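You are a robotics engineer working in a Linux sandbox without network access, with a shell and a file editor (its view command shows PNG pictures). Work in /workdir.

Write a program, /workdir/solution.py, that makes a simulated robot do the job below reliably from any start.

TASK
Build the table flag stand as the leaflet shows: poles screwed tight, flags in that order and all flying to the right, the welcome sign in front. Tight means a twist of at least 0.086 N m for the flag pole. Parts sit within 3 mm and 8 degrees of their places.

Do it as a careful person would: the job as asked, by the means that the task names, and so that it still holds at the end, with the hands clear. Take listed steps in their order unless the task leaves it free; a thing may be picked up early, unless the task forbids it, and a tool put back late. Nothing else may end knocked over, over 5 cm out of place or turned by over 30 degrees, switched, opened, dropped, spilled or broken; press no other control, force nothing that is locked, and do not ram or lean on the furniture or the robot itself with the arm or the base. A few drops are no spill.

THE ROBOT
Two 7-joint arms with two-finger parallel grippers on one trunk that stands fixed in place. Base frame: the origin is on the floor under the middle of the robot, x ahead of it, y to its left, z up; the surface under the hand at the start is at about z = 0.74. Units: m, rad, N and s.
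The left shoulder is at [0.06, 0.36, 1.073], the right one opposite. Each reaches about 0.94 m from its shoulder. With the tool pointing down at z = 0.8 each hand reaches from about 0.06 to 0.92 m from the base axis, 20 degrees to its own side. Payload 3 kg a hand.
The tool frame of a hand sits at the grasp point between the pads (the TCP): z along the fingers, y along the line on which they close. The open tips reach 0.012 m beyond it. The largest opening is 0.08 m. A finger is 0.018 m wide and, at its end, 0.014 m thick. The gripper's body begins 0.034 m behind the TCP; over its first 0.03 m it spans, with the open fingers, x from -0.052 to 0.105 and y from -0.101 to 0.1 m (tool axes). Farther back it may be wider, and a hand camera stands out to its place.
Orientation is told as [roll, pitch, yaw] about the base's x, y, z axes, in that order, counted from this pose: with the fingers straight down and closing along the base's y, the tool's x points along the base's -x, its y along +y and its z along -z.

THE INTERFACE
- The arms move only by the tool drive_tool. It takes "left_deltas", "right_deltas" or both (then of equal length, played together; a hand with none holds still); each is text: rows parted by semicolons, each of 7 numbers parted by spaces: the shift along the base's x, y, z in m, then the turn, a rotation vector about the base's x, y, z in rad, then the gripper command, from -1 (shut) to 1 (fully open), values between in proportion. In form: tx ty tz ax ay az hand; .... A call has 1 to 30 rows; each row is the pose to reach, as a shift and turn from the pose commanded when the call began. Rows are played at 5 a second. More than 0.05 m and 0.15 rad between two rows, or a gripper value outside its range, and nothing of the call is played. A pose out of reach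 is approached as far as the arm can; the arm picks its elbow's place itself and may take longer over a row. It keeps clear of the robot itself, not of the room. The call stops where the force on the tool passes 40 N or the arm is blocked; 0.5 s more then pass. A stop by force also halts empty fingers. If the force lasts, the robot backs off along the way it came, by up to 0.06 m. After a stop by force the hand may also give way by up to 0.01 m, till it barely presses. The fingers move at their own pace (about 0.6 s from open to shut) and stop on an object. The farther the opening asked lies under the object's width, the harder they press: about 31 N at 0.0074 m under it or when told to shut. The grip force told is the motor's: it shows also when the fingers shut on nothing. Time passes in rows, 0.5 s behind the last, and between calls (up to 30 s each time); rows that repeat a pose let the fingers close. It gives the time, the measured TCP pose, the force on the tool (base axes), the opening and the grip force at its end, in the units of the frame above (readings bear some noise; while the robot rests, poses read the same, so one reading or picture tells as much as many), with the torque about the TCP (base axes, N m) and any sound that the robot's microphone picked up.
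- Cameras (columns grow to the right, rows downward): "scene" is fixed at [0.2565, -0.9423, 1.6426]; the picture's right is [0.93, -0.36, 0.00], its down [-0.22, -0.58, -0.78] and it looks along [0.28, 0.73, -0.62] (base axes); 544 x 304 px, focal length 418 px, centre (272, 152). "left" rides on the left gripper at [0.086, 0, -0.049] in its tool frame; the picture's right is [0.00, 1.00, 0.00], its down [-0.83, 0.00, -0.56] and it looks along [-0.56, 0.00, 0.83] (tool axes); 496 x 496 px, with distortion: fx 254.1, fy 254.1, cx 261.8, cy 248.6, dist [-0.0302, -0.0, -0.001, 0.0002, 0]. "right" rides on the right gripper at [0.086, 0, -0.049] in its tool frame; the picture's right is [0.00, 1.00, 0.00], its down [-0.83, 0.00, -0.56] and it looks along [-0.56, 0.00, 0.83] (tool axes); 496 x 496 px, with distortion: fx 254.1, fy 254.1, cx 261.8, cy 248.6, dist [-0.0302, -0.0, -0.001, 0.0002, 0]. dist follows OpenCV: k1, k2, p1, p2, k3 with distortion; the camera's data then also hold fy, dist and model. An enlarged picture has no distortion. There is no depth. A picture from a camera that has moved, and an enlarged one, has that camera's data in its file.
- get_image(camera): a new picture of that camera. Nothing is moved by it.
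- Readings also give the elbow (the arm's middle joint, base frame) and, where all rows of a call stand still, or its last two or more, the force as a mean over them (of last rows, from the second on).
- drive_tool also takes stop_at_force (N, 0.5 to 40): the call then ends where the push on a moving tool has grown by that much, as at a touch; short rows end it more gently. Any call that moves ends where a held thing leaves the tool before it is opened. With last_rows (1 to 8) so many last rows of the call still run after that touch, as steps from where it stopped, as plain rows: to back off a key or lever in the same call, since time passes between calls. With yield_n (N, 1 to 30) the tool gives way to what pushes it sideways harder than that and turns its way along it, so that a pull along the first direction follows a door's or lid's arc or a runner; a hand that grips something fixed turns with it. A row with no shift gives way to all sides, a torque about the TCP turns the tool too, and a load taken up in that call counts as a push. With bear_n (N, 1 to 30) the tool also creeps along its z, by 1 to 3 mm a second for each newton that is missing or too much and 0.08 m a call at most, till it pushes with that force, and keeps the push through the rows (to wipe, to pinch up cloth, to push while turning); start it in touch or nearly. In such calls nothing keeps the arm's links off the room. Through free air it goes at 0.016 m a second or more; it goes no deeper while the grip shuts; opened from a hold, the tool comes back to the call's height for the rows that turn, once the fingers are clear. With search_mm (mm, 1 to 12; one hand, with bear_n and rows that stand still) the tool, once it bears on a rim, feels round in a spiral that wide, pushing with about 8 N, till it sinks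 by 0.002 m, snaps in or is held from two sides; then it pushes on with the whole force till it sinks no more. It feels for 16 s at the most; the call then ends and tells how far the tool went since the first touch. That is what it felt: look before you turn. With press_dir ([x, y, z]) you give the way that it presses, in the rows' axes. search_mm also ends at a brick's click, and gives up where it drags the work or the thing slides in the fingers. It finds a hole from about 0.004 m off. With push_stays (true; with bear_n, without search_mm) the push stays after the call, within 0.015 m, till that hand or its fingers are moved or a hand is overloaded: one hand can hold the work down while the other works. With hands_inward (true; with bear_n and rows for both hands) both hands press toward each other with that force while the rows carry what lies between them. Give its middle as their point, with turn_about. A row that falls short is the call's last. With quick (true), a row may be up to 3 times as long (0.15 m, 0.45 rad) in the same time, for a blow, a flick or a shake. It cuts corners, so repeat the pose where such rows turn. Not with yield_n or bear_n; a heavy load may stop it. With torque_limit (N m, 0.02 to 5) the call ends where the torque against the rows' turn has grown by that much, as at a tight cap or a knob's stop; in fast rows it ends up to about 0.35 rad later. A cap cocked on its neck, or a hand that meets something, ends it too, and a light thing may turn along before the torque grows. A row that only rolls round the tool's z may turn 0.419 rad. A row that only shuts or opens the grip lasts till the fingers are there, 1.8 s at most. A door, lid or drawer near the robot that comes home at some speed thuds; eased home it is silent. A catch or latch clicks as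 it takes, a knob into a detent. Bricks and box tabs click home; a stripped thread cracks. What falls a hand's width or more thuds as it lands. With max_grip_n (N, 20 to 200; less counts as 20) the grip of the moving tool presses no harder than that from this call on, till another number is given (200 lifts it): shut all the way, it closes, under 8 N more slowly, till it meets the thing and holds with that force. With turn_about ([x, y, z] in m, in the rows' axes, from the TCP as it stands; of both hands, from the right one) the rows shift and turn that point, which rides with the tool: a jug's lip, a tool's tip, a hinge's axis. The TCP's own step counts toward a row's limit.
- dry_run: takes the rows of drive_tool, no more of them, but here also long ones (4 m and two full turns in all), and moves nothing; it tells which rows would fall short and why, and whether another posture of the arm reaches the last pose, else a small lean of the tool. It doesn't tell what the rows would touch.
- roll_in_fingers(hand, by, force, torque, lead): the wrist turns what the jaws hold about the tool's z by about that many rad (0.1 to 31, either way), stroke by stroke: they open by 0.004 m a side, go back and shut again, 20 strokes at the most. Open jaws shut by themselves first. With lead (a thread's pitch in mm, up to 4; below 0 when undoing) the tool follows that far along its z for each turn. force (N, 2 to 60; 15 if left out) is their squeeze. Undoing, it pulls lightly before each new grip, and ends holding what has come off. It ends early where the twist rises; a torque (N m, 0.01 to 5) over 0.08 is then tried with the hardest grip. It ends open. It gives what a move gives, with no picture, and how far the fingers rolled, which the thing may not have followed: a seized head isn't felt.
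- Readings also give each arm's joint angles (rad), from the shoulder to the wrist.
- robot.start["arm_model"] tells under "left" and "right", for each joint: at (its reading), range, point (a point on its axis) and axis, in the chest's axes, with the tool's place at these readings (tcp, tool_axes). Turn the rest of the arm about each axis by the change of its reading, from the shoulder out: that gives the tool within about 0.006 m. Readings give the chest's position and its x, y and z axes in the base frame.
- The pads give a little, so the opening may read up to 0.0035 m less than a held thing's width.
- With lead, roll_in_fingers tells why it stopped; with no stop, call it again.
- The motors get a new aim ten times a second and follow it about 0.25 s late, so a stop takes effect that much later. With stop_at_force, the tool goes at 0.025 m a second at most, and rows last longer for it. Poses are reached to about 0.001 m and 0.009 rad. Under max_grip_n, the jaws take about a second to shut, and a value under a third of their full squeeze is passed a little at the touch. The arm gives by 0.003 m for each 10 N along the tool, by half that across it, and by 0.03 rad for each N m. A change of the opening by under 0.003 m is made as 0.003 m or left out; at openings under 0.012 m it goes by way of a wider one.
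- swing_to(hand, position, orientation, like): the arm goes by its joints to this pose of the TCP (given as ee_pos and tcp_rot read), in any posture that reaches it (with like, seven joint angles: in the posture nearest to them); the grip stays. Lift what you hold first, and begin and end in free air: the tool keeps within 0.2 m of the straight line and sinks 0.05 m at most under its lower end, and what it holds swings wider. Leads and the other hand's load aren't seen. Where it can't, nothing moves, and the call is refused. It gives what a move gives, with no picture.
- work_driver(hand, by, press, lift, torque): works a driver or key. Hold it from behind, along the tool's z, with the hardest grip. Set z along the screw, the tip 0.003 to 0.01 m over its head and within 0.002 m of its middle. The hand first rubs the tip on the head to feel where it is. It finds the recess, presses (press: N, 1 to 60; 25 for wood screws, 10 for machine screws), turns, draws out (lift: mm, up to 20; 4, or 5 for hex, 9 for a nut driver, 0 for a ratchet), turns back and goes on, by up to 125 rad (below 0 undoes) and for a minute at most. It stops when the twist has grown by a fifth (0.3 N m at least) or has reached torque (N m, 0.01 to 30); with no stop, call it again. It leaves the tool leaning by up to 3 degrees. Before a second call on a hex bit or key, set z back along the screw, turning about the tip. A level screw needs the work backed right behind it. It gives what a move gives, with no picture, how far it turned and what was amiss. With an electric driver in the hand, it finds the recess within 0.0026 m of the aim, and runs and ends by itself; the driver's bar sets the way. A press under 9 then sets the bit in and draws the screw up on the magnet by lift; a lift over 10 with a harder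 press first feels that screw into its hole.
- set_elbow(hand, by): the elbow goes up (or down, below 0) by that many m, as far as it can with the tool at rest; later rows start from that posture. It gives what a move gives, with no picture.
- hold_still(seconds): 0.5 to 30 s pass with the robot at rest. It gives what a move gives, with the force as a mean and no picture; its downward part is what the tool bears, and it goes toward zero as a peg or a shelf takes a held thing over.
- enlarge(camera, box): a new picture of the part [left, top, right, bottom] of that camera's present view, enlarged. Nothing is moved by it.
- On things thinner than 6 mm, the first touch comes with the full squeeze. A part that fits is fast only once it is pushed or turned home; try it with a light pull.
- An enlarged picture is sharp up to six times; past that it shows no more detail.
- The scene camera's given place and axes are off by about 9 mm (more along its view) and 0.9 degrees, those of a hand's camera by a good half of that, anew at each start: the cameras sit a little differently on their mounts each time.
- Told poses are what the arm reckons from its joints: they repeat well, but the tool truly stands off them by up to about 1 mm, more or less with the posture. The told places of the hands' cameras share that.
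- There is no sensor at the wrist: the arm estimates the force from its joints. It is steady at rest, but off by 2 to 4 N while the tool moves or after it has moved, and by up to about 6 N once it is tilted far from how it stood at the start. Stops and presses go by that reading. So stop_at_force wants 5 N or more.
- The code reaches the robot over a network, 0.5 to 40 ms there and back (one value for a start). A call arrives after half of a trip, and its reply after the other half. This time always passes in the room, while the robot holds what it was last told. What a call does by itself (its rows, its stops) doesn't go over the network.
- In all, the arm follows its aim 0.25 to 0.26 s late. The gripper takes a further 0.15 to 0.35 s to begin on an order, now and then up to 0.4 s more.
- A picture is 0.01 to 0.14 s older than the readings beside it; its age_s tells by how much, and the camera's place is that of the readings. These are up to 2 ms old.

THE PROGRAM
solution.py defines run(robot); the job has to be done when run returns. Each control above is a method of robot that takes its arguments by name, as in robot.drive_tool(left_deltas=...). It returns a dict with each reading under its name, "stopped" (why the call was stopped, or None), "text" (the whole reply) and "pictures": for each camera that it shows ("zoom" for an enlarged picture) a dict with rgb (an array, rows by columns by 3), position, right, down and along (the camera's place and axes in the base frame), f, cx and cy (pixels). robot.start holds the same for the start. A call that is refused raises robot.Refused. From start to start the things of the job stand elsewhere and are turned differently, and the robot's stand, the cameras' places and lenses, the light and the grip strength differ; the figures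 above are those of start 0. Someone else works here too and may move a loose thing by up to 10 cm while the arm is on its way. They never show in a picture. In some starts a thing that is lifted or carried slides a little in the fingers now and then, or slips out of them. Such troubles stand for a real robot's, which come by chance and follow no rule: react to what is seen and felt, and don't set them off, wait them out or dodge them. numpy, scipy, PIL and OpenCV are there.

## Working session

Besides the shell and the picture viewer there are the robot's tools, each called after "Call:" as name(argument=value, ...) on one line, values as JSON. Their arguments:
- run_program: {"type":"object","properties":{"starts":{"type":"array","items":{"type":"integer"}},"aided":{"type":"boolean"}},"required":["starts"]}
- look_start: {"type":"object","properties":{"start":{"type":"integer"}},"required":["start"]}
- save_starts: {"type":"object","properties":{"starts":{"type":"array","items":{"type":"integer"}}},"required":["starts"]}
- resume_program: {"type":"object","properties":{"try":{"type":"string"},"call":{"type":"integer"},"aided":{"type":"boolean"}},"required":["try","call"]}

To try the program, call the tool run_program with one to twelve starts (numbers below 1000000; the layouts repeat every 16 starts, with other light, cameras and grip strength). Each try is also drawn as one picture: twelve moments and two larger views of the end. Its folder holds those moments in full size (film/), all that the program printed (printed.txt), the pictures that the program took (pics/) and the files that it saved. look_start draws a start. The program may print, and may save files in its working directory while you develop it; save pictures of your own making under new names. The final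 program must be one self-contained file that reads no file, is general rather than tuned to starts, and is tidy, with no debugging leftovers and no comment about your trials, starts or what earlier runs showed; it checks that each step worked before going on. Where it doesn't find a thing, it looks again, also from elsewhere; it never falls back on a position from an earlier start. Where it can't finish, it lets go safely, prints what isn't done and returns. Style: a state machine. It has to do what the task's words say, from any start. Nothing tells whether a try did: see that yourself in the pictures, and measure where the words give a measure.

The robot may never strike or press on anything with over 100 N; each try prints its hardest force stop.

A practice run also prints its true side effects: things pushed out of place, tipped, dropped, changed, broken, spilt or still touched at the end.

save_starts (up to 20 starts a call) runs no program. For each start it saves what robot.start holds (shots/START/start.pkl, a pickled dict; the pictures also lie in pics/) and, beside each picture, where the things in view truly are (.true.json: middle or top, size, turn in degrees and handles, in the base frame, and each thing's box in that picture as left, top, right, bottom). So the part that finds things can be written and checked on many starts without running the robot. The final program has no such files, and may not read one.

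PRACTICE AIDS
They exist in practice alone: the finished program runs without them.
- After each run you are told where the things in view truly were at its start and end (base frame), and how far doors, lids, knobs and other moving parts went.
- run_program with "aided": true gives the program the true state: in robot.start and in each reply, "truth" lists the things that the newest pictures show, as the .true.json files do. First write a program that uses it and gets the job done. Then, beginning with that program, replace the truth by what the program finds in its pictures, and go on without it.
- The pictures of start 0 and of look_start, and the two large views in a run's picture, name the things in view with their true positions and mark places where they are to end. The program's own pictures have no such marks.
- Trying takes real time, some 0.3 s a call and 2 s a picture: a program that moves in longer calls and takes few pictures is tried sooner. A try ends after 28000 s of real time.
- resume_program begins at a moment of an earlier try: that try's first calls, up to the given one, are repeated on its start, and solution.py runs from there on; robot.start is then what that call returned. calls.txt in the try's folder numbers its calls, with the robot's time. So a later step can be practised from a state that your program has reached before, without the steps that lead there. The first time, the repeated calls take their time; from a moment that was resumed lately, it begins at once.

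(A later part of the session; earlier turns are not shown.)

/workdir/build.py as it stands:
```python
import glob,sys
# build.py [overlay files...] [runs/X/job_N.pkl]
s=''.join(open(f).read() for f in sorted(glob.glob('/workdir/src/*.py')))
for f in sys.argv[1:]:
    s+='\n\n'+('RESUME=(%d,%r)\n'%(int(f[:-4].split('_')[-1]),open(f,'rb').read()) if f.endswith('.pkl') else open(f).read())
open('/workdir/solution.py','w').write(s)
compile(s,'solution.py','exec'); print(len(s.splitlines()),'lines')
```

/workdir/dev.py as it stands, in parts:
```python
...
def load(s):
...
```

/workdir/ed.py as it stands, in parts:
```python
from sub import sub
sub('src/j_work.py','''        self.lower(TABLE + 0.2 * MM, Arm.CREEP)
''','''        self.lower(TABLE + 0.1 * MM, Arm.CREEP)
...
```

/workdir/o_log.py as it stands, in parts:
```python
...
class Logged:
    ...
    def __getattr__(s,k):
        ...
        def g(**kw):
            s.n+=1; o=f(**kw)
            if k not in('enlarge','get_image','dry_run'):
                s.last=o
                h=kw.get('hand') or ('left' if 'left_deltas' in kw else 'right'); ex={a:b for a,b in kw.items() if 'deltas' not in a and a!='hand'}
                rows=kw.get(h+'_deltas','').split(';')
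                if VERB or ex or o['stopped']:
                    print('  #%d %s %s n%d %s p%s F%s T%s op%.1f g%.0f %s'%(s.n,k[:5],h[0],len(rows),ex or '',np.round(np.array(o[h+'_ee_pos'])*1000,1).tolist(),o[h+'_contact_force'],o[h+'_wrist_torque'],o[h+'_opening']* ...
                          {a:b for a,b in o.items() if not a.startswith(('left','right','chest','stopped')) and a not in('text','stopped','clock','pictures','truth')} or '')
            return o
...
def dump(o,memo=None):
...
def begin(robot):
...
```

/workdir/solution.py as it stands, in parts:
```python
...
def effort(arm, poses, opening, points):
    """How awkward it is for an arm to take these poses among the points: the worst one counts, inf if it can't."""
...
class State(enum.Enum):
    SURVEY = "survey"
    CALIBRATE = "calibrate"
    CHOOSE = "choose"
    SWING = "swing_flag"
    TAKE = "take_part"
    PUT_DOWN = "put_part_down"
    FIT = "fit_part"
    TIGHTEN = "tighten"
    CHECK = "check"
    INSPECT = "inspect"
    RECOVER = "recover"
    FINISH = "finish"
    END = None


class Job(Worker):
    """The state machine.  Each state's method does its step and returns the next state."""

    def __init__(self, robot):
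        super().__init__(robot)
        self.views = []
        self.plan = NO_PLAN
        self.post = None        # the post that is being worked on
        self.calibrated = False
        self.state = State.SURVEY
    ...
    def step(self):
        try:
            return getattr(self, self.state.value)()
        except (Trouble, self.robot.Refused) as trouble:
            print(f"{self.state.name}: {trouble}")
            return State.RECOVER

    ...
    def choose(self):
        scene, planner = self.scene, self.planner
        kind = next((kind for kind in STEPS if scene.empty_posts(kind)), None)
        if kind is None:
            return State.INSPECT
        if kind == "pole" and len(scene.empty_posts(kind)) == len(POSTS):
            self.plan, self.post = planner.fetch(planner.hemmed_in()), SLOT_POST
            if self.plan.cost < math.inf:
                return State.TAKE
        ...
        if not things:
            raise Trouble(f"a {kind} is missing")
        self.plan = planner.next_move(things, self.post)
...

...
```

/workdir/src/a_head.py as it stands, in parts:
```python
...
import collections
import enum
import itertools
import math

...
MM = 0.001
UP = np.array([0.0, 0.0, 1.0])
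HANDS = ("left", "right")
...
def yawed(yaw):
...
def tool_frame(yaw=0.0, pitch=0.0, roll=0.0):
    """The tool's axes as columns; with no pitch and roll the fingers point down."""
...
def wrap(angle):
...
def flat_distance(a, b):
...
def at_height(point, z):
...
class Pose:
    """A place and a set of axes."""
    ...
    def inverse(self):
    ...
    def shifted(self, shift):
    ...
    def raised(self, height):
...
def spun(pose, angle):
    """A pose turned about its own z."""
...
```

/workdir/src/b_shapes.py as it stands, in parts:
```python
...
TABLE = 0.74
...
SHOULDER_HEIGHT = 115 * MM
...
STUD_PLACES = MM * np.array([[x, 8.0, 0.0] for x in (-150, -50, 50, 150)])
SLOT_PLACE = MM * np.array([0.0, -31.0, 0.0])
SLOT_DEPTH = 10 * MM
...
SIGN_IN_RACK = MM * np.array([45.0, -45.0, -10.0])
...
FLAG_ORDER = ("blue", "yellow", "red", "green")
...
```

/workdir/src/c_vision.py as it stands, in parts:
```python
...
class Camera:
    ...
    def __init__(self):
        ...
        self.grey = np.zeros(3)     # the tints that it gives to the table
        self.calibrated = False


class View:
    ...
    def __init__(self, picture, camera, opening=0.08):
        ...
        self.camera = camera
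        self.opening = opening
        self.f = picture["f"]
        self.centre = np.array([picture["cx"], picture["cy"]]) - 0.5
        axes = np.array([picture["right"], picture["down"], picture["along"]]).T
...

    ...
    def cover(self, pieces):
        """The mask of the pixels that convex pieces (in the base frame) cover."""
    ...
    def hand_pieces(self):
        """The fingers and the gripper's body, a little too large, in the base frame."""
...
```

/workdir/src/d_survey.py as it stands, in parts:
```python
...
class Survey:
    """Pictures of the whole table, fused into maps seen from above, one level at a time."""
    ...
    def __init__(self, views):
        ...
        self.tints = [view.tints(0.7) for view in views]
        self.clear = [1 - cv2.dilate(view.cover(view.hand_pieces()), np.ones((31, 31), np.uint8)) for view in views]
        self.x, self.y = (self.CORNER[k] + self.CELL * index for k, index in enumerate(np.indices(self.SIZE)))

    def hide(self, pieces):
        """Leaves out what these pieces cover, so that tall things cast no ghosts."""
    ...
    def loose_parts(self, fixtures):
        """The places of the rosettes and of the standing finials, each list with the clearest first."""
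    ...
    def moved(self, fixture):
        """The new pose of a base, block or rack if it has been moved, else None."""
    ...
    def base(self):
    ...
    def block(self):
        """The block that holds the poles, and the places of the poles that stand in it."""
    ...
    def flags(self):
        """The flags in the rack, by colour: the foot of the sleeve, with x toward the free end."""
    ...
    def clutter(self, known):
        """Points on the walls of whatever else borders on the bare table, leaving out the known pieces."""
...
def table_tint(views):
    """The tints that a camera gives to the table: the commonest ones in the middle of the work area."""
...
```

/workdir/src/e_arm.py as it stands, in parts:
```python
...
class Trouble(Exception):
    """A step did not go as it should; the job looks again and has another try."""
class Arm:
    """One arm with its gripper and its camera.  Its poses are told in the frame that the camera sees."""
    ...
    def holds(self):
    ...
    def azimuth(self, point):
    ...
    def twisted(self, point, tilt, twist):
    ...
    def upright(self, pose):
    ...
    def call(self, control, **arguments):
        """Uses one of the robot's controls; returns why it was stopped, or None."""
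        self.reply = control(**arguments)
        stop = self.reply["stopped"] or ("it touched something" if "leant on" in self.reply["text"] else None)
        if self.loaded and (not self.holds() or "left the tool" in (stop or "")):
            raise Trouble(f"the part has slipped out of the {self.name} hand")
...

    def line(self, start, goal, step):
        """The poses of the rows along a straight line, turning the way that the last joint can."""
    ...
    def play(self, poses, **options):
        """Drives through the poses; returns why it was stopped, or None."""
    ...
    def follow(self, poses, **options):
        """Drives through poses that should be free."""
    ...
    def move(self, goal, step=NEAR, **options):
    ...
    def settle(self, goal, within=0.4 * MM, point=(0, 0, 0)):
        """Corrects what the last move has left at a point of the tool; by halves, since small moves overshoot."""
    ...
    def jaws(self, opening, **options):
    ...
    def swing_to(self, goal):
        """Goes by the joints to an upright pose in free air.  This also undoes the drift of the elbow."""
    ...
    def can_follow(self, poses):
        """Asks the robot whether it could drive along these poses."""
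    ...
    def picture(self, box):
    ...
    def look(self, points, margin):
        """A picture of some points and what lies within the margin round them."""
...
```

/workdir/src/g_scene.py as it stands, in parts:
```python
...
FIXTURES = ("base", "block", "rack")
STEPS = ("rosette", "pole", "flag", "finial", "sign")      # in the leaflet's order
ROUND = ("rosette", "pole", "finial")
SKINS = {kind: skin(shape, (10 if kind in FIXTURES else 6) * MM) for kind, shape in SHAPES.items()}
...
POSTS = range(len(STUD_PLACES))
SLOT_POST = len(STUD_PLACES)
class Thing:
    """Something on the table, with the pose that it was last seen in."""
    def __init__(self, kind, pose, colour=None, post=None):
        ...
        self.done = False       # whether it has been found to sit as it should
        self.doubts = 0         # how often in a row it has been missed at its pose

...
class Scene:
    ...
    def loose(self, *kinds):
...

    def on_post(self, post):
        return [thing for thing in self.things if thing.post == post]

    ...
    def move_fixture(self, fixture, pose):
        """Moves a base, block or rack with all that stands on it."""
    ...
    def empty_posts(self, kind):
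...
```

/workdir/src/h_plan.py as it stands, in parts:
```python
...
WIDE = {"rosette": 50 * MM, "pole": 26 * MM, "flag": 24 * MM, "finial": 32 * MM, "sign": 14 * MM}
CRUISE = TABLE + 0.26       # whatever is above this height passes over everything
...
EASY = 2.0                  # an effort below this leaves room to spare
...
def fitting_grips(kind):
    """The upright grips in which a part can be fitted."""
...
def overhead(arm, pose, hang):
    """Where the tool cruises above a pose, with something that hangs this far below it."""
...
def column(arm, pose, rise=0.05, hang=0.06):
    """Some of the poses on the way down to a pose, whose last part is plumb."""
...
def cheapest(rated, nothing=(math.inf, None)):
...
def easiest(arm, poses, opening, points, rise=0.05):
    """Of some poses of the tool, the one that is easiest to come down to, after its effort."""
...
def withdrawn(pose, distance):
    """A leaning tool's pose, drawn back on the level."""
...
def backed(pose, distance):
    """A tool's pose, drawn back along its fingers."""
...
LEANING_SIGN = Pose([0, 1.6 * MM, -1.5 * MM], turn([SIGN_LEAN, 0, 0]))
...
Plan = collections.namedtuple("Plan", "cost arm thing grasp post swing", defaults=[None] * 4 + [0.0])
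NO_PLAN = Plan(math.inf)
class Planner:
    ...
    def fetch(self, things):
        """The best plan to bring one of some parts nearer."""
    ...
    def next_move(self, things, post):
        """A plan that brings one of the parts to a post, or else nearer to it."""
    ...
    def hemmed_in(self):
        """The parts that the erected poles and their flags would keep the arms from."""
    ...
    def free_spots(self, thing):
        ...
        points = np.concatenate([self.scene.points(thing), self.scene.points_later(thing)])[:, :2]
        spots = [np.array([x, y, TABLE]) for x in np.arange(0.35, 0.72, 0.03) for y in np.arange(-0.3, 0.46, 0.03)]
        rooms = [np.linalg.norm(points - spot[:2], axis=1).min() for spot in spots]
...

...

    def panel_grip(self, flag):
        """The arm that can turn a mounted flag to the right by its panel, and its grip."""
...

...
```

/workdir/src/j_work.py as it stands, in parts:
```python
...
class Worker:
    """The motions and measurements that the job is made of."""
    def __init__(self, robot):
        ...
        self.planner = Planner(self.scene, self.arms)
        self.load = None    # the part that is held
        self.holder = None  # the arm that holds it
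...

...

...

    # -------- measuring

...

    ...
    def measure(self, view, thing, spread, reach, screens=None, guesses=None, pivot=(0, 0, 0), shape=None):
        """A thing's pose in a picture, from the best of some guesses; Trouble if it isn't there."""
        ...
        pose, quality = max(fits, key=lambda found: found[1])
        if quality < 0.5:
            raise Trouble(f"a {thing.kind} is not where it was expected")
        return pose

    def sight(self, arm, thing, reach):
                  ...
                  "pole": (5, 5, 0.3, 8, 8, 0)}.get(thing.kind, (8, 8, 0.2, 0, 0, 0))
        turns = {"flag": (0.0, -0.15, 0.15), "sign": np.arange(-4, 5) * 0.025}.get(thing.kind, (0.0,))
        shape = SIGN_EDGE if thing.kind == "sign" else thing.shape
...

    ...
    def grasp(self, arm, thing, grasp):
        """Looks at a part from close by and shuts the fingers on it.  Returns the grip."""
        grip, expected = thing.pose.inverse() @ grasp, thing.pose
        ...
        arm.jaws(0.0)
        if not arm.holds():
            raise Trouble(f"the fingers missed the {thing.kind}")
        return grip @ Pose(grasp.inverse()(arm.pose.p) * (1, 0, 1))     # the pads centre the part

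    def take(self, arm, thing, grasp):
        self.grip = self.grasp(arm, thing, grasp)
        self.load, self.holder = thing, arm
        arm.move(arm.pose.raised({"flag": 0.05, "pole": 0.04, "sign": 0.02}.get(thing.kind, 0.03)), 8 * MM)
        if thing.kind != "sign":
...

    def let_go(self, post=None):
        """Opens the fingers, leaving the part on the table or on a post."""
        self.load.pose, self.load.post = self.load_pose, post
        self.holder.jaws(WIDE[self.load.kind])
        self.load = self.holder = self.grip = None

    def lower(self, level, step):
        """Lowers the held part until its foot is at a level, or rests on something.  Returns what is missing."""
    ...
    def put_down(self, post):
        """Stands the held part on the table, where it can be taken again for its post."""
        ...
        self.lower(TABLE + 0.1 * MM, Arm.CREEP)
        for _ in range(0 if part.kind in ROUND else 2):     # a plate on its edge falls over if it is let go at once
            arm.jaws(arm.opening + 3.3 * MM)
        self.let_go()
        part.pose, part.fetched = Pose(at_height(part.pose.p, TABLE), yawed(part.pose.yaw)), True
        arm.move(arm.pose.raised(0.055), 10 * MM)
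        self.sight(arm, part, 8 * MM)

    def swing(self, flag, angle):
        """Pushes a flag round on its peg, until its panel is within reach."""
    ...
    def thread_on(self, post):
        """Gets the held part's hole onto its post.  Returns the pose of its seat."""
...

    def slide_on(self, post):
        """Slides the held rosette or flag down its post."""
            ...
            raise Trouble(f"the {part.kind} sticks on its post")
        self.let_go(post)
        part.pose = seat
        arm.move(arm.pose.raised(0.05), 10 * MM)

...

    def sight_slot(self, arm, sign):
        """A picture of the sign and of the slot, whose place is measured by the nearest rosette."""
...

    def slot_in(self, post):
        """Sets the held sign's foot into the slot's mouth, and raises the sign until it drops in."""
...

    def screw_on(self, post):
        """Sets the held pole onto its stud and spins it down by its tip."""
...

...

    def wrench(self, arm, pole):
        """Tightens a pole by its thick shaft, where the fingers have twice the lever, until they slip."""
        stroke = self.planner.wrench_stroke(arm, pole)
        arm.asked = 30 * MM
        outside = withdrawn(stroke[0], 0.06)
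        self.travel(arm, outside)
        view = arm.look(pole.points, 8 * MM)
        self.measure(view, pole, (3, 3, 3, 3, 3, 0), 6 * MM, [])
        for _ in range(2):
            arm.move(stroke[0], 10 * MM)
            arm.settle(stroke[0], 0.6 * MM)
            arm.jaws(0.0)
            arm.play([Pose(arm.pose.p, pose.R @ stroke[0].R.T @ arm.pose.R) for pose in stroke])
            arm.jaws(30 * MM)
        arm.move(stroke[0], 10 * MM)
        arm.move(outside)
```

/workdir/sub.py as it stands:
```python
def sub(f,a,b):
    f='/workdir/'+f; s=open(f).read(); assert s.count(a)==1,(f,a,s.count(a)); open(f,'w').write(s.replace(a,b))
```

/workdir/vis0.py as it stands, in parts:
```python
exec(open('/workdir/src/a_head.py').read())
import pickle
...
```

```bash
cd /workdir && python - <<'E'
from sub import sub
sub('src/e_arm.py','''        stop = self.reply["stopped"] or ("it touched something" if "leant on" in self.reply["text"] else None)
''','''        signs = {"leant on": "it touched something", "out of reach": "it fell short"}
        stop = self.reply["stopped"] or next((why for sign, why in signs.items() if sign in self.reply["text"]), None)
''')
sub('src/c_vision.py','''        self.opening = opening
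''','''        self.opening = opening
        self.carried = []           # the pieces of what the hand held
''')
sub('src/d_survey.py','''        self.clear = [1 - cv2.dilate(view.cover(view.hand_pieces()), np.ones((31, 31), np.uint8)) for view in views]''',
'''        self.clear = [1 - cv2.dilate(view.cover(view.hand_pieces() + view.carried), np.ones((31, 31), np.uint8))
                      for view in views]''')
# ---- planner
s=open('src/h_plan.py').read()
a=s.index('    def panel_grip(self, flag):')
s=s[:a]+'''    def viewpoint(self, part):
        """An arm, and a pose from which it can look at a mounted part."""
        points, rated = self.scene.points(), []
        for arm, grip in itertools.product(self.arms, fitting_grips(part.kind)):
            if part.kind == "sign":
                poses = [backed(self.scene.slot @ LEANING_SIGN @ grip, 0.06)]
            else:
                poses = holds(part.kind, self.scene.seat(part.kind, part.post).raised(0.065), grip)
            rated.append((*easiest(arm, poses, WIDE[part.kind], points, 0.0), arm))
        cost, pose, arm = cheapest(rated)
        if cost == math.inf:
            raise Trouble(f"no arm can look at the {part.kind}")
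        return arm, pose

    def regrasp(self, part):
        """An arm, and the pose in which it can take hold of a mounted part; a flag is taken by its panel."""
        points, seat, rated = self.scene.points(*self.scene.on_post(part.post)), self.scene.seat(part.kind, part.post), []
        for arm, grip in itertools.product(self.arms, fitting_grips(part.kind)):
            if part.kind == "flag":
                grip = grip.shifted([0.05, 0, 6 * MM])
                cost = effort(arm, column(arm, part.pose @ grip) + [seat @ grip], WIDE["flag"], self.scene.points(part))
                rated.append((cost, part.pose @ grip, arm))
            else:
                rated.append((*self.grasp(arm, part, grip, points), arm))
        cost, pose, arm = cheapest(rated)
        if cost == math.inf:
            raise Trouble(f"no arm can take hold of the {part.kind}")
        return arm, pose

    def wrench_strokes(self, arm, pole):
        """Tightening strokes, the easiest first; the tool leans far enough for its body to pass the pole's tip."""
        point, points = pole.pose.p + (SHOULDER_HEIGHT - 12 * MM) * UP, self.scene.points(pole)
        rated = []
        for yaw in arm.azimuth(point) + np.radians(np.arange(-90, 121, 15)):
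            stroke = [Pose(point, tool_frame(yaw - angle, -1.1)) for angle in np.arange(0, 0.41, 0.05)]
            cost = effort(arm, stroke[::4] + column(arm, withdrawn(stroke[0], 0.06)), 30 * MM, points)
            rated.append((cost + 0.3 * abs(yaw - 0.2 - arm.azimuth(point)), stroke))
        return [stroke for cost, stroke in sorted(rated, key=lambda item: item[0]) if cost < math.inf]
'''
s=s.replace('np.arange(-0.3, 0.46, 0.03)','np.arange(-0.3, 0.40, 0.03)')
open('src/h_plan.py','w').write(s)
# ---- worker
s=open('src/j_work.py').read()
a=s.index('        self.load = None    #'); b=s.index('    # -------- measuring')
s=s[:a]+'''        self.aim = None     # the arm that was sent somewhere last, and the pose
        self.load = None    # the part that is held
        self.holder = None  # the arm that holds it
        self.grip = None
        self.origin = None  # the pose that it was taken from

    @property
    def load_pose(self):
        return self.holder.pose @ self.grip.inverse()

    # -------- getting about

    def hang(self, arm):
        """How far below the tool's point the hand and its load can reach."""
        if arm is not self.holder:
            return 0.06
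        return max(0.06, np.linalg.norm(SKINS[self.load.kind] - self.grip.p, axis=1).max())

    def make_way(self, arm):
        for other in self.arms:
            if other is not arm:
                self.park(other)

    def travel(self, arm, goal):
        """Goes straight to a pose that is near and has room on the way, else over everything."""
        self.make_way(arm)
        self.aim = arm, goal
        poses = arm.line(arm.pose, goal, Arm.NEAR)
        if (arm is self.holder or flat_distance(arm.pose.p, goal.p) > 0.15
                or effort(arm, poses, arm.asked, self.scene.points()) > EASY):
            poses = self.swing_over(arm, goal)
        arm.follow(poses + [goal])

    def swing_over(self, arm, goal):
        """Rises and swings over everything until it stands above a pose.  Returns the way down to it."""
        first, last = (overhead(arm, pose, self.hang(arm)) for pose in (arm.pose, goal))
        stop = arm.play(arm.line(arm.pose, first, 0.025) + arm.line(first, arm.upright(first), Arm.TRAVEL))
        if arm.pose.p[2] < first.p[2] - 0.02:
            raise Trouble(f"the {arm.name} arm could not rise ({stop})")
        arm.swing_to(arm.upright(last))
        return arm.line(arm.pose, last, Arm.TRAVEL) + arm.line(last, goal, 0.025)

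    def aloft(self, arm, x, y, yaw=0.0):
        """Goes to a pose high over the table, unless it is there."""
        goal = arm.upright(overhead(arm, Pose([x, y, 1.12], tool_frame(yaw)), self.hang(arm)))
        if np.linalg.norm(arm.pose.p - goal.p) > 0.01:
            self.swing_over(arm, goal)

    def park(self, arm):
        wall = self.scene.wall[0, 1] if len(self.scene.wall) else 0.56
        self.aloft(arm, 0.36, min(0.6 * arm.side, wall - 0.16))

    def back_off(self, arm):
        """Takes the hand a little way out of whatever it was doing."""
        if arm.pose.p[2] < CRUISE + self.hang(arm) - 0.01:
            if arm.holds() and not arm.loaded:
                arm.jaws(arm.opening + 16 * MM)
            away = backed(arm.pose, 0.06) if arm.pose.lean > 0.7 else arm.pose.raised(0.09)
            arm.play(arm.line(arm.pose, away, 8 * MM))

'''+s[b:]
s=s.replace('''        if quality < 0.5:
            raise Trouble(f"a {thing.kind} is not where it was expected")
        return pose
''','''        thing.doubts = 0 if quality >= 0.5 else thing.doubts + 1
        if thing.doubts:
            raise Trouble(f"a {thing.kind} is not where it was expected")
        return pose
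''')
s=s.replace('''        turns = {"flag": (0.0''','''        if thing.post is not None:      # its place is known, but it may sit too high
            spread = (1.5, 1.5, 3) + spread[3:]
        turns = {"flag": (0.0''')
s=s.replace('''    def take(self, arm, thing, grasp):
        self.grip = self.grasp(arm, thing, grasp)
        self.load, self.holder = thing, arm
        arm.move(''','''    def take(self, arm, thing, grasp):
        self.grasp(arm, thing, grasp)
        arm.move(''')
s=s.replace('''shuts the fingers on it.  Returns the grip."""''','''shuts the fingers on it."""''')
s=s.replace('''        if not arm.holds():
            raise Trouble(f"the fingers missed the {thing.kind}")
        return grip @ Pose(grasp.inverse()(arm.pose.p) * (1, 0, 1))     # the pads centre the part
''','''        if not arm.holds():
            thing.doubts += 1
            raise Trouble(f"the fingers missed the {thing.kind}")
        self.grip = grip @ Pose(grasp.inverse()(arm.pose.p) * (1, 0, 1))     # the pads centre the part
        self.load, self.holder, self.origin, arm.loaded = thing, arm, thing.pose, True
''')
s=s.replace('''    def let_go(self, post=None):
        """Opens the fingers, leaving the part on the table or on a post."""
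        self.load.pose, self.load.post = self.load_pose, post
        self.holder.jaws(WIDE[self.load.kind])
        self.load = self.holder = self.grip = None
''','''    def unload(self, pose, post=None):
        """Notes that the held part now rests at a pose, on the table or on a post."""
        self.load.pose, self.load.post, self.holder.loaded = pose, post, False
        self.load = self.holder = self.grip = None

    def check_hold(self, post):
        """Notes where the part has gone if the fingers have lost it: back to its place, onto its post, or astray."""
        arm, part = self.holder, self.load
        arm.loaded = False
        arm.jaws(0.0)
        arm.loaded = arm.holds()
        if not arm.loaded:
            fall, seat = self.load_pose, self.scene.seat(part.kind, post)
            if flat_distance(fall.p, seat.p) < 4 * MM:
                self.unload(seat, post)
            else:
                self.unload(self.origin)
                part.doubts = int(flat_distance(fall.p, self.origin.p) > 4 * MM)
''')
s=s.replace('''        for _ in range(0 if part.kind in ROUND else 2):     # a plate on its edge falls over if it is let go at once
            arm.jaws(arm.opening + 3.3 * MM)
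        self.let_go()
        part.pose, part.fetched = Pose(at_height(part.pose.p, TABLE), yawed(part.pose.yaw)), True
''','''        self.unload(Pose(at_height(self.load_pose.p, TABLE), yawed(self.load_pose.yaw)))
        part.fetched = True
        for _ in range(0 if part.kind in ROUND else 2):     # a plate on its edge falls over if it is let go at once
            arm.jaws(arm.opening + 3.3 * MM)
        arm.jaws(WIDE[part.kind])
''')
a=s.index('    def slide_on(self, post):'); b=s.index('    def sight_slot(')
s=s[:a]+'''    def drive_home(self, seat, post):
        """Brings the held part, which is on its post, down to its seat and leaves it there."""
        arm, part = self.holder, self.load
        if part.kind == "finial":
            arm.play([arm.pose] * 10, bear_n=20)
        elif part.kind != "pole" and self.lower(seat.p[2] + 0.5 * MM, Arm.GENTLE) > 4 * MM:
            raise Trouble(f"the {part.kind} sticks on its post")
        self.unload(seat, post)
        if part.kind == "pole":
            self.spin(arm, part)
        arm.jaws(WIDE[part.kind])
        arm.move(arm.pose.raised(0.05), 10 * MM)

    def spin(self, arm, pole):
        """Spins a pole down its thread by its tip, until the twist rises."""
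        for _ in range(4):
            stop = arm.call(self.robot.roll_in_fingers, hand=arm.name, by=31, force=30, torque=0.1, lead=1.0)
            arm.asked = arm.opening
            pole.spun += arm.reply.get("fingers rolled", 0.0)
            if stop and "twist" not in stop:
                raise Trouble(f"the pole could not be spun ({stop})")
            if stop and pole.spun > THREAD_TURN / 2:
                return
            if stop:    # the thread has caught too soon
                arm.call(self.robot.roll_in_fingers, hand=arm.name, by=-pole.spun - 1, force=30, lead=-1.0)
                pole.spun = 0.0
        raise Trouble("the pole does not run down its thread")

    def reseat(self, arm, part, grasp):
        """Takes hold of a part that sits badly on its post, turns it the right way and drives it home."""
        post = part.post
        self.grasp(arm, part, grasp)
        seat, pose = self.scene.seat(part.kind, post), self.load_pose
        angle = wrap(seat.yaw - pose.yaw) if part.kind == "flag" else 0.0
        arm.follow([spun(pose, share * angle) @ self.grip for share in np.linspace(0, 1, 2 + int(abs(angle) / 0.08))])
        self.drive_home(seat, post)

'''+s[b:]
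s=s.replace('''        self.let_go(post)
        sign.pose = scene.seat("sign", post)
''','''        self.unload(scene.seat("sign", post), post)
        arm.jaws(WIDE["sign"])
''')
a=s.index('    def screw_on(self, post):')
s=s[:a]+'''    def wrench(self, arm, pole):
        """Tightens a pole by its thick shaft, where the fingers have twice the lever, until they slip."""
        arm.asked = 30 * MM
        for stroke in self.planner.wrench_strokes(arm, pole):
            outside = withdrawn(stroke[0], 0.06)
            way = self.swing_over(arm, outside)
            if arm.can_follow(way + arm.line(outside, stroke[0], Arm.NEAR) + stroke):
                break
        else:
            raise Trouble("there is no room to tighten a pole")
        self.aim = arm, outside
        arm.follow(way + [outside])
        self.measure(arm.look(pole.points, 8 * MM), pole, (3, 3, 3, 3, 3, 0), 6 * MM, [])
        for _ in range(2):
            arm.move(stroke[0], 10 * MM)
            arm.settle(stroke[0], 0.6 * MM)
            arm.jaws(0.0)
            if not 8 * MM < arm.opening < 14 * MM:
                raise Trouble("the fingers missed the pole's shaft")
            stop = arm.play([Pose(arm.pose.p, pose.R @ stroke[0].R.T @ arm.pose.R) for pose in stroke])
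            arm.jaws(30 * MM)
            if stop:
                raise Trouble(f"the tightening stroke was cut short ({stop})")
        arm.move(stroke[0], 10 * MM)
        arm.move(outside)
'''
open('src/j_work.py','w').write(s)
sub('src/g_scene.py','''        self.doubts = 0 ''','''        self.spun = 0.0         # how far a pole has been spun on its thread
        self.doubts = 0 ''')
sub('src/b_shapes.py','''SLOT_PLACE =''','''THREAD_TURN = 25.0      # in rad, from where a pole rests on its stud until it is down
SLOT_PLACE =''')
E
cat > src/k_job.py <<'E'


# ------------------------------------------------------------------ the job

class State(enum.Enum):
    """The states of the job; each value names the method of Job that does the state's step."""
    SURVEY = "survey"
    CALIBRATE = "calibrate"
    CHOOSE = "choose"
    SWING = "swing_flag"
    TAKE = "take_part"
    PUT_DOWN = "put_part_down"
    FIT = "fit_part"
    TIGHTEN = "tighten"
    REVISIT = "revisit"
    CHECK = "check"
    MEND = "mend"
    RECOVER = "recover"
    FINISH = "finish"
    END = None


PATIENCE = 8        # so many setbacks in a row are borne
MOST_STEPS = 400


class Job(Worker):
    """The state machine.  Each state's method does its step and returns the next state."""

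    def __init__(self, robot):
        super().__init__(robot)
        self.state = State.SURVEY
        self.views = []         # the pictures of the last survey
        self.plan = NO_PLAN
        self.post = None        # the post that is being worked on
        self.setbacks = 0       # since a part was last found to sit as it should
        self.inspected = False  # whether the flags have been looked at again, after everything else

    def run(self):
        for count in itertools.count():
            if self.state is State.END:
                return
            if self.setbacks > PATIENCE or count > MOST_STEPS:
                self.state = State.FINISH
            self.state = self.step()

    def step(self):
        try:
            return getattr(self, self.state.value)()
        except (Trouble, self.robot.Refused) as trouble:
            print(f"{self.state.name}: {trouble}")
            self.setbacks += 1
            return State.RECOVER

    # -------- the states

    def survey(self):
        self.photograph()
        if not all(arm.camera.calibrated for arm in self.arms):
            self.find_fixtures()
            self.find_loose_parts()
            return State.CALIBRATE
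        self.follow_fixtures()
        self.find_loose_parts()
        return State.CHOOSE

    def calibrate(self):
        for arm in self.arms:
            if not arm.camera.calibrated:
                self.calibrate_arm(arm)
        self.find_fixtures()
        self.find_loose_parts()
        return State.CHOOSE

    def choose(self):
        """Picks the next thing to do, in the leaflet's order."""
        scene = self.scene
        if self.load:
            return State.PUT_DOWN if self.plan.post is None or self.setbacks % 3 == 0 else State.FIT
        for kind in STEPS:
            for part in scene.mounted(kind):
                if not part.done:
                    self.plan, self.post = Plan(0.0, None, part), part.post
                    return State.MEND if kind == "pole" else State.REVISIT
            if scene.empty_posts(kind):
                return self.choose_part(kind)
        if self.inspected:
            return State.FINISH
        self.inspected = True
        for flag in scene.mounted("flag"):
            flag.done = False
        return State.CHOOSE

    def choose_part(self, kind):
        scene, planner = self.scene, self.planner
        if kind == "pole" and not scene.mounted(kind):
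            self.plan, self.post = planner.fetch(planner.hemmed_in()), SLOT_POST
            if self.plan.cost < math.inf:
                return State.TAKE
        self.post = scene.empty_posts(kind)[-1]
        things = [thing for thing in scene.loose(kind) if kind != "flag" or thing.colour == FLAG_ORDER[self.post]]
        if not things:
            raise Trouble(f"a {kind} is missing")
        self.plan = planner.next_move(things, self.post)
        return State.SWING if self.plan.swing else State.TAKE

    def swing_flag(self):
        self.swing(self.plan.thing, self.plan.swing)
        return State.CHOOSE

    def take_part(self):
        self.take(self.plan.arm, self.plan.thing, self.plan.grasp)
        return State.PUT_DOWN if self.plan.post is None else State.FIT

    def put_part_down(self):
        self.put_down(self.post)
        return State.CHOOSE

    def fit_part(self):
        if self.load.kind == "sign":
            self.slot_in(self.post)
        else:
            self.drive_home(self.thread_on(self.post), self.post)
        return State.TIGHTEN if self.plan.thing.kind == "pole" else State.CHECK

    def tighten(self):
        self.wrench(self.plan.arm, self.plan.thing)
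        self.plan.thing.done, self.setbacks = True, 0
        return State.CHOOSE

    def revisit(self):
        part = self.plan.thing
        arm, pose = self.planner.viewpoint(part)
        self.plan, arm.asked = self.plan._replace(arm=arm), WIDE[part.kind]
        self.travel(arm, pose)
        return State.CHECK

    def check(self):
        part = self.plan.thing
        high, turned = self.check_seat(self.plan.arm, part)
        if high > 2 * MM or abs(turned) > math.radians(4):
            self.setbacks += 1
            return State.MEND
        part.done, self.setbacks = True, 0
        return State.CHOOSE

    def mend(self):
        part = self.plan.thing
        arm, grasp = self.planner.regrasp(part)
        self.plan = Plan(0.0, arm, part, grasp, part.post)
        self.reseat(arm, part, grasp)
        return State.TIGHTEN if part.kind == "pole" else State.CHECK

    def recover(self):
        """Gets clear of what went wrong, so that the table can be looked at anew."""
        if self.aim:
            arm, pose = self.aim
            arm.shunned.append(pose)
            self.aim = None
        if self.load:
            self.check_hold(self.post)
        for arm in self.arms:
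            self.back_off(arm)
        for part in self.scene.things:
            if part.kind in STEPS and not part.done and part.doubts > 1:
                part.post = None
        return State.SURVEY

    def finish(self):
        """Lets go of whatever is held, takes the hands away and tells what is not done."""
        for action in [self.set_down_load, self.drop_load] + [functools.partial(self.park, arm) for arm in self.arms]:
            try:
                action()
            except (Trouble, self.robot.Refused) as trouble:
                print(f"FINISH: {trouble}")
        undone = [f"{kind} ({count})" for kind in STEPS
                  if (count := len(self.scene.empty_posts(kind)) + sum(not part.done for part in self.scene.mounted(kind)))]
        print("Not done: " + ", ".join(undone) if undone else "The flag stand is built.")
        return State.END

    def set_down_load(self):
        if self.load:
            self.back_off(self.holder)
            self.put_down(self.post)

    def drop_load(self):
        """Lowers the held part onto whatever is under it."""
        if self.load:
            arm = self.holder
            self.lower(TABLE, Arm.GENTLE)
            self.unload(self.load_pose)
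            self.back_off(arm)

    # -------- finding things

    def photograph(self):
        """Takes pictures of the whole table; after a setback it takes them from other places."""
        shift = 0.04 * math.sin(2.0 * self.setbacks)
        self.views = []
        for arm, ys in zip(self.arms, ((0.40, 0.16), (-0.35, -0.08))):
            self.make_way(arm)
            views = []
            for x, y in ((0.42, ys[0]), (0.66, ys[0]), (0.66, ys[1]), (0.42, ys[1])):
                self.aloft(arm, x + shift, y - abs(shift))
                views.append(arm.picture([42, 0, 482, 440]))
                if arm is self.holder:
                    views[-1].carried = [self.load_pose(piece) for piece in self.load.shape]
            arm.camera.grey = table_tint(views)
            self.views += views

    def find_fixtures(self):
        """Lays out the scene from scratch: the base, the block with the poles, and the rack with the flags and the sign."""
        survey = Survey(self.views)
        base, (block, poles), flags = survey.base(), survey.block(), survey.flags()
        if base is None or block is None or len(poles) < len(POSTS) or len(flags) < len(POSTS):
            raise Trouble("the base, the poles and the flags are not all to be seen")
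        things = [Thing("base", base), Thing("block", block), Thing("rack", flags["green"])]
        things += [Thing("stud", Pose(base(STUD_PLACES[post])), post=post) for post in POSTS]
        things += [Thing("pole", Pose(place)) for place in poles]
        things += [Thing("flag", pose, colour) for colour, pose in flags.items()]
        self.scene.things = things + [Thing("sign", flags["green"] @ Pose(SIGN_IN_RACK))]

    def masked_survey(self):
        """The survey, less the parts whose places are known and which could be taken for others."""
        survey = Survey(self.views)
        survey.hide([piece for part in self.scene.things for piece in part.pieces
                     if part.kind in STEPS and part is not self.load and not part.doubts
                     and (part.post is not None or part.kind not in ("rosette", "finial"))])
        return survey

    def follow_fixtures(self):
        for fixture in self.scene.loose(*FIXTURES):
            pose = self.masked_survey().moved(fixture)
            if pose:
                self.scene.move_fixture(fixture, pose)

    def find_loose_parts(self):
        """Finds the rosettes and the finials that are neither held nor mounted, and what else is in the way."""
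        scene, survey = self.scene, self.masked_survey()
        for kind, places in zip(("rosette", "finial"), survey.loose_parts(scene.loose(*FIXTURES))):
            known = [part for part in scene.loose(kind) if part is not self.load]
            hidden = [part for part in known if not part.doubts and all(flat_distance(part.pose.p, p) > 0.015 for p in places)]
            scene.things = [thing for thing in scene.things if thing not in known]
            wanted = len(POSTS) - sum(thing.kind == kind for thing in scene.things)
            scene.things += ([Thing(kind, Pose(place)) for place in places] + hidden)[:wanted]
        scene.wall = survey.wall()
        scene.clutter = survey.clutter([piece for thing in scene.things for piece in thing.pieces])

    def calibration_poses(self, arm, place):
        middle = arm.twisted(place, np.zeros(3), 0.0).yaw
        groups = [[Pose(at_height(place, TABLE + height), tool_frame(middle + yaw)) for yaw in yaws]
                  for height, yaws in ((0.28, (0, -1.5, 1.5)), (0.12, (1.5, 0, -1.5)))]
        for shift, roll in ((0.05, 0), (-0.05, 0), (0, 0.4), (0, -0.4)):
            groups.append([Pose(place, tool_frame(middle, 0, roll)) @ Pose([0, shift, -0.135])])
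        return groups

    def calibrate_arm(self, arm):
        """Finds the true place of an arm's camera by looking at one small part from many sides."""
        scene = self.scene

        def awkwardness(part):
            poses = sum(self.calibration_poses(arm, part.pose.p), [])
            return (effort(arm, poses, Arm.OPEN, scene.points()) + flat_distance(part.pose.p, (0.58, 0.12 * arm.side))
                    + 1.2 * (part.kind == "rosette"))       # a rosette's flank mirrors the table

        part = min(scene.loose("rosette", "finial"), key=awkwardness, default=None)
        if part is None or awkwardness(part) == math.inf:
            raise Trouble(f"the {arm.name} camera has nothing to be calibrated by")
        groups = self.calibration_poses(arm, part.pose.p)
        views = []
        for poses in groups:
            views.append([])
            for pose in poses:
                self.travel(arm, pose)
                views[-1].append(arm.look(part.pose.p + 0.01 * UP, 0.038))
        screens = [piece for other in scene.loose(*ROUND) if other is not part for piece in other.pieces]
        if not calibrate(arm.camera, views, part.shape, part.pose.p, screens):
            self.aim = arm, groups[0][0]
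            raise Trouble(f"the pictures of the {arm.name} camera do not agree")


def run(robot):
    Job(robot).run()
E
python - <<'E'
from sub import sub
sub('src/a_head.py','import enum\n','import enum\nimport functools\n')
sub('src/g_scene.py','''    def on_post(self, post):''','''    def mounted(self, kind):
        return [thing for thing in self.things if thing.kind == kind and thing.post is not None]

    def on_post(self, post):''')
E
cat > o_r.py <<'E'
STOP=lambda job,e: False
def truth(job,tag):
    o=job.robot._r.get_image(camera='scene'); job.robot.n+=1; T=list(o.get('truth') or [])
    for t in T: print('   T',t['name'],t['centre'],t.get('yaw'),t.get('tilt'))
def beliefs(job):
    for t in job.scene.things:
        if t.kind!='stud': print('   B',t.kind,t.colour or '',t.post,np.round(t.pose.p,3).tolist(),round(math.degrees(t.pose.yaw)),'doubts %d'%t.doubts if t.doubts else '')
SUM=[]
_cs=Worker.check_seat
def check_seat(s,arm,part):
    h,t=_cs(s,arm,part); print('check',part.kind,part.post,round(h*1000,1),round(math.degrees(t),1)); return h,t
Worker.check_seat=check_seat
_ca=Job.calibrate_arm
def calibrate_arm(s,arm): _ca(s,arm); print('cal',arm.name,arm.camera.mend*1000,round(arm.camera.lift*1000,2))
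Job.calibrate_arm=calibrate_arm
def step(s):
    st=s.state
    if st in(State.CHOOSE,State.RECOVER,State.FIT,State.TIGHTEN,State.MEND): pickle.dump(dump(s),open('job_%03d.pkl'%s.robot.n,'wb'))
    p=s.plan
    print('== %d %s t%.0f w%.0f'%(s.robot.n,st.name,s.robot.last['clock'],time.time()-T0),*((p.thing.colour or p.thing.kind,s.post,p.arm.name,'%.1f'%p.cost,'fetch' if p.post is None else '') if p.thing and st in(State.TAKE,State.SWING) else ()))
    if st is State.MEND: SUM.append('%d MEND %s'%(s.robot.n,p.thing.kind))
    try:
        nx=getattr(s,st.value)()
        if st is State.SURVEY:
            pickle.dump(dump((s.views,s.scene)),open('survey_%03d.pkl'%s.robot.n,'wb'))
            if s.setbacks: beliefs(s)
    except (Trouble,s.robot.Refused) as e:
        where=[f.name for f in traceback.extract_tb(e.__traceback__)][2:]
        print('!! %d %s: %s'%(s.robot.n,st.name,e),where); SUM.append('%d %s %s: %s'%(s.robot.n,st.name,p.thing and p.thing.kind,str(e)[:70]))
        print('   text:',[l for l in s.robot.last['text'].split('\n') if not l.startswith(('left_','right_','chest','clock'))],[s.robot.last[h+'_joint angles'] for h in HANDS])
        truth(s,'trouble'); s.setbacks+=1
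        if st is State.SURVEY: pickle.dump(dump((s.views,s.scene)),open('survey_%03d.pkl'%s.robot.n,'wb'))
        if STOP(s,e): s.state=State.RECOVER; pickle.dump(dump(s),open('job_%03d.pkl'%s.robot.n,'wb')); return State.END
        return State.RECOVER
    return nx
Job.step=step
def run(robot):
    global T0; T0=time.time()
    job=begin(robot)
    try: job.run()
    finally:
        print('\n'*1+' '*2500); print('SUM',job.robot.n,sum(t.done for t in job.scene.things),'w%.0f'%(time.time()-T0),SUM)
E
cat > o_x.py <<'E'
STOP=lambda job,e: job.setbacks>2 or job.plan.thing is not None and job.plan.thing.kind!='rosette' and 'slipped' in str(e)
E
python build.py o_log.py o_r.py o_x.py && python -m pyflakes solution.py 2>/dev/null | head
```

```text
2081 lines
```

```bash
cd /workdir && python - <<'E'
from sub import sub
sub('src/k_job.py','part is not self.load and not part.doubts\n','part is not self.load and (part.done or not part.doubts)\n')
E
cat > o_y.py <<'E'
VERB=True
_ch=Job.choose
def choose(s): return State.END if sum(t.done for t in s.scene.things)>=1 else _ch(s)
Job.choose=choose
E
python build.py o_log.py o_r.py o_x.py o_y.py
```

```text
2087 lines
```

Call:
run_program(starts=[5], aided=true)

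```text
start 5: the program ran to its end; ended at 162 s after 99 calls; force stops 0; side effects: none; picture: runs/035_start5/film.png
truly, at the start (base frame, m): weighted flag base middle [0.529, 0.207, 0.764], turned -99.0 degrees; rosette middle [0.651, 0.321, 0.744], turned 83.0 degrees; table flag middle [0.815, 0.03, 0.784], turned -81.0 degrees; ball finial middle [0.518, -0.094, 0.755], turned 101.0 degrees; rosette middle [0.755, 0.259, 0.744], turned 58.0 degrees; table flag middle [0.775, 0.024, 0.784], turned -81.0 degrees; ball finial middle [0.686, 0.149, 0.755], turned 94.0 degrees; rosette middle [0.756, 0.173, 0.744], turned 23.0 degrees; table flag middle [0.736, 0.019, 0.784], turned -81.0 degrees; ball finial middle [0.506, -0.045, 0.755], turned 150.0 degrees; rosette middle [0.816, -0.134, 0.744], turned 175.0 degrees; table flag middle [0.696, 0.013, 0.784], turned -81.0 degrees; ball finial middle [0.736, -0.141, 0.755], turned 37.0 degrees; welcome sign middle [0.653, 0.001, 0.764], turned -81.0 degrees; flag pole middle [0.643, 0.546, 0.839], turned 81.0 degrees; flag pole middle [0.712, 0.534, 0.839], turned 81.0 degrees
truly, at the end (base frame, m): weighted flag base middle [0.529, 0.207, 0.764], turned -99.0 degrees; rosette middle [0.651, 0.321, 0.744], turned 83.0 degrees; table flag middle [0.815, 0.03, 0.784], turned -81.0 degrees; ball finial middle [0.518, -0.094, 0.755], turned 101.0 degrees; rosette middle [0.512, 0.058, 0.774], turned 78.0 degrees; table flag middle [0.775, 0.024, 0.784], turned -81.0 degrees; ball finial middle [0.686, 0.149, 0.755], turned 94.0 degrees; rosette middle [0.756, 0.173, 0.744], turned 23.0 degrees; table flag middle [0.736, 0.019, 0.784], turned -81.0 degrees; ball finial middle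 [0.506, -0.045, 0.755], turned 150.0 degrees; rosette middle [0.816, -0.134, 0.744], turned 175.0 degrees; table flag middle [0.696, 0.013, 0.784], turned -81.0 degrees; ball finial middle [0.736, -0.141, 0.755], turned 37.0 degrees; welcome sign middle [0.653, 0.001, 0.764], turned -81.0 degrees; flag pole middle [0.643, 0.546, 0.839], turned 81.0 degrees; flag pole middle [0.712, 0.534, 0.839], turned 81.0 degrees
                                                                                                                                                                                                                                                                                                                                                                                                                                                                                                                                                                                                                                                                                                                                                                                                                                                                                                                                                                                                                                                                                                                                                                                                                                                                                                                                                                                                                                                                                                                                                                                                                                                                                                                                                                                                                                                                                                                                                                                                                                                           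                                                                                                                                                                                                                                                                                                                                                                                                                                                                                                                       
SUM 99 1 w156 []
```

```bash
cd /workdir && cut -c1-170 runs/035_start5/printed.txt | grep -v "^ *$" | sed -n '1,16p;52,100p'
```

```text
== 0 SURVEY t0 w0
  #1 drive r n3  p[527.3, -111.6, 1060.3] F[-2.6, 0.5, -0.7] T[-0.1, -0.22, -0.23] op79.9 g0  
  #2 swing r n1 {'position': [0.36, -0.6, 1.12], 'orientation': [0.0, 0.0, -2.220446049250313e-16], 'like': [-0.6747409422235526, -0.5409890180873114, 0.0, 2.476331192718
  #3 drive l n3  p[493.5, 310.4, 1060.2] F[0.4, -1.0, 2.2] T[0.05, 0.06, 0.04] op79.9 g0  
  #4 swing l n1 {'position': [0.42, 0.4, 1.12], 'orientation': [0.0, 0.0, -1.1102230246251565e-16], 'like': [-0.11065722117389583, -0.6154487497400791, 0.0, 2.53091519557
  #6 drive l n2  p[419.9, 399.8, 1119.8] F[0.9, -1.5, 0.7] T[0.27, 0.12, 0.01] op79.9 g0  
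  #7 swing l n1 {'position': [0.66, 0.4, 1.12], 'orientation': [0.0, 0.0, 1.1102230246251565e-16], 'like': [-0.06656816377582384, 0.13188010396727062, 0.0, 1.775491778020
  #9 drive l n2  p[660.1, 400.2, 1120.1] F[0.0, -0.3, 2.0] T[0.2, 0.07, 0.19] op79.9 g0  
  #10 swing l n1 {'position': [0.66, 0.16, 1.12], 'orientation': [0.0, 0.0, -0.0], 'like': [0.3217505543966422, 0.23195788737060713, 0.0, 1.6399887326638374, 0.0, 1.26964
  #12 drive l n2  p[660.0, 159.7, 1120.3] F[1.1, 1.3, 0.5] T[0.02, 0.16, 0.05] op79.9 g0  
  #13 swing l n1 {'position': [0.42, 0.16, 1.12], 'orientation': [0.0, 0.0, -1.1102230246251565e-16], 'like': [0.507098504392337, -0.45030314807829674, 0.0, 2.40386037040
  #15 drive l n2  p[420.2, 159.6, 1119.9] F[2.1, -0.1, 2.4] T[0.17, 0.2, 0.07] op79.9 g0  
  #16 swing l n1 {'position': [0.36, 0.4, 1.12], 'orientation': [0.0, 0.0, -0.0], 'like': [-0.13255153229667418, -0.8299262952128063, 0.0, 2.664728222302287, 0.0, 1.30679
  #17 drive r n2  p[359.5, -599.9, 1120.0] F[-3.9, 2.7, -0.6] T[-0.37, -0.37, -0.12] op79.9 g0  
  #18 swing r n1 {'position': [0.42, -0.35, 1.12], 'orientation': [0.0, 0.0, 1.1102230246251565e-16], 'like': [0.02777063659342106, -0.6226052820170305, 0.0, 2.5359331369
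  #20 drive r n2  p[420.3, -349.7, 1119.9] F[1.1, 0.0, -0.3] T[-0.15, -0.02, -0.15] op79.9 g0  
  #75 drive r n6  p[566.3, -103.3, 864.7] F[-3.7, -0.2, -0.6] T[-0.1, -0.47, -0.17] op79.9 g0  
  #77 drive r n10  p[464.3, -77.3, 864.7] F[-0.2, 1.2, -1.2] T[-0.1, 0.06, -0.25] op79.9 g0  
cal right [-2.01 -3.29  5.08  5.9  -6.29  6.09] 0.72
== 78 CHOOSE t115 w114
== 78 TAKE t115 w115 rosette 3 left 2.7 
  #79 drive r n12  p[464.4, -77.2, 1059.4] F[-1.4, 0.5, -0.9] T[0.0, -0.25, -0.11] op79.9 g0  
  #80 swing r n1 {'position': [0.36, -0.6, 1.12], 'orientation': [0.0, 0.0, -2.220446049250313e-16], 'like': [-0.6747409422235526, -0.5409890180873114, 0.0, 2.47633119271
  #81 drive l n2  p[359.7, 599.8, 1120.2] F[0.4, 0.1, 1.2] T[0.0, 0.12, 0.13] op50.0 g0  
  #82 swing l n1 {'position': [0.7525, 0.26, 1.06], 'orientation': [0.0, 0.0, -1.3089969389957474], 'like': [0.1434129705728342, 0.48899508241605216, 0.0, 1.4126467420675
  #83 drive l n14  p[753.3, 259.5, 809.5] F[0.7, 1.2, 2.6] T[0.04, -0.11, 0.03] op50.0 g0  
  fit_084_0 q0.96 d[ 2.11 -1.2  -0.04] r[ 0.  0. -0.]
  #85 drive l n4  p[755.4, 258.6, 769.3] F[0.8, 0.2, 2.5] T[0.06, 0.03, -0.01] op50.0 g0  
  #86 drive l n4 {'stop_at_force': 9} p[755.1, 257.6, 755.1] F[1.0, 0.5, 2.3] T[0.03, 0.02, -0.07] op50.0 g0  
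  #87 drive l n5  p[755.1, 257.9, 755.1] F[1.3, 0.7, 2.6] T[0.0, 0.07, -0.08] op33.2 g30  
  #88 drive l n5  p[754.7, 257.9, 785.1] F[0.4, -0.2, -0.7] T[0.01, 0.0, 0.02] op33.2 g30  
  fit_089_1 q1.00 d[-0.39 -0.14  0.32] r[-2.  3. -0.]
== 89 FIT t145 w137
  #90 drive l n13  p[755.2, 258.0, 1060.8] F[0.9, -0.4, 0.0] T[0.14, 0.09, 0.06] op33.2 g30  
  #91 swing l n1 {'position': [0.5256408472433856, 0.07020242200824055, 1.06], 'orientation': [0.0, 0.0, -0.959931088600453], 'like': [0.5567007102469158, 0.0131811445087
  #92 drive l n13  p[526.6, 69.7, 824.4] F[0.2, 0.1, 1.1] T[-0.01, -0.05, -0.01] op33.2 g30  
  fit_093_2 q1.00 d[-0.04 -0.04  0.07] r[-8. -0.  0.]
  fit_093_3 q0.99 d[ 2.19  0.03 -0.  ] r[-0. -0. -0.]
  #94 drive l n5  p[512.1, 57.9, 806.5] F[0.2, -0.2, 3.3] T[0.12, -0.04, 0.1] op33.2 g30  
  #95 drive l n8 {'stop_at_force': 7} p[512.0, 57.9, 798.8] F[-0.1, 0.4, 1.6] T[0.0, -0.11, 0.05] op33.2 g30  
  #96 drive l n4 {'stop_at_force': 8} p[512.0, 57.9, 786.2] F[-0.1, 1.3, 2.3] T[-0.09, -0.11, 0.02] op33.2 g30  
  #97 drive l n5  p[512.0, 58.0, 786.2] F[-0.1, 1.3, 2.8] T[-0.08, -0.11, 0.03] op50.2 g0  
  #98 drive l n6  p[512.0, 57.7, 835.7] F[1.0, 0.6, 1.5] T[-0.02, 0.2, -0.02] op50.2 g0  
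== 98 CHECK t162 w154
  fit_099_4 q0.99 d[-0.32  0.   -0.52] r[ 0. -0. -0.]
check rosette 3 -0.5 0.0
== 99 CHOOSE t162 w156
SUM 99 1 w156 []
```

```bash
cd /workdir && python - <<'E'
from sub import sub
sub('o_log.py',"if 'deltas' not in a and a!='hand'}","if 'deltas' not in a and a not in('hand','position','orientation','like')}")
E
python build.py o_log.py o_r.py o_x.py
```

```text
2081 lines
```

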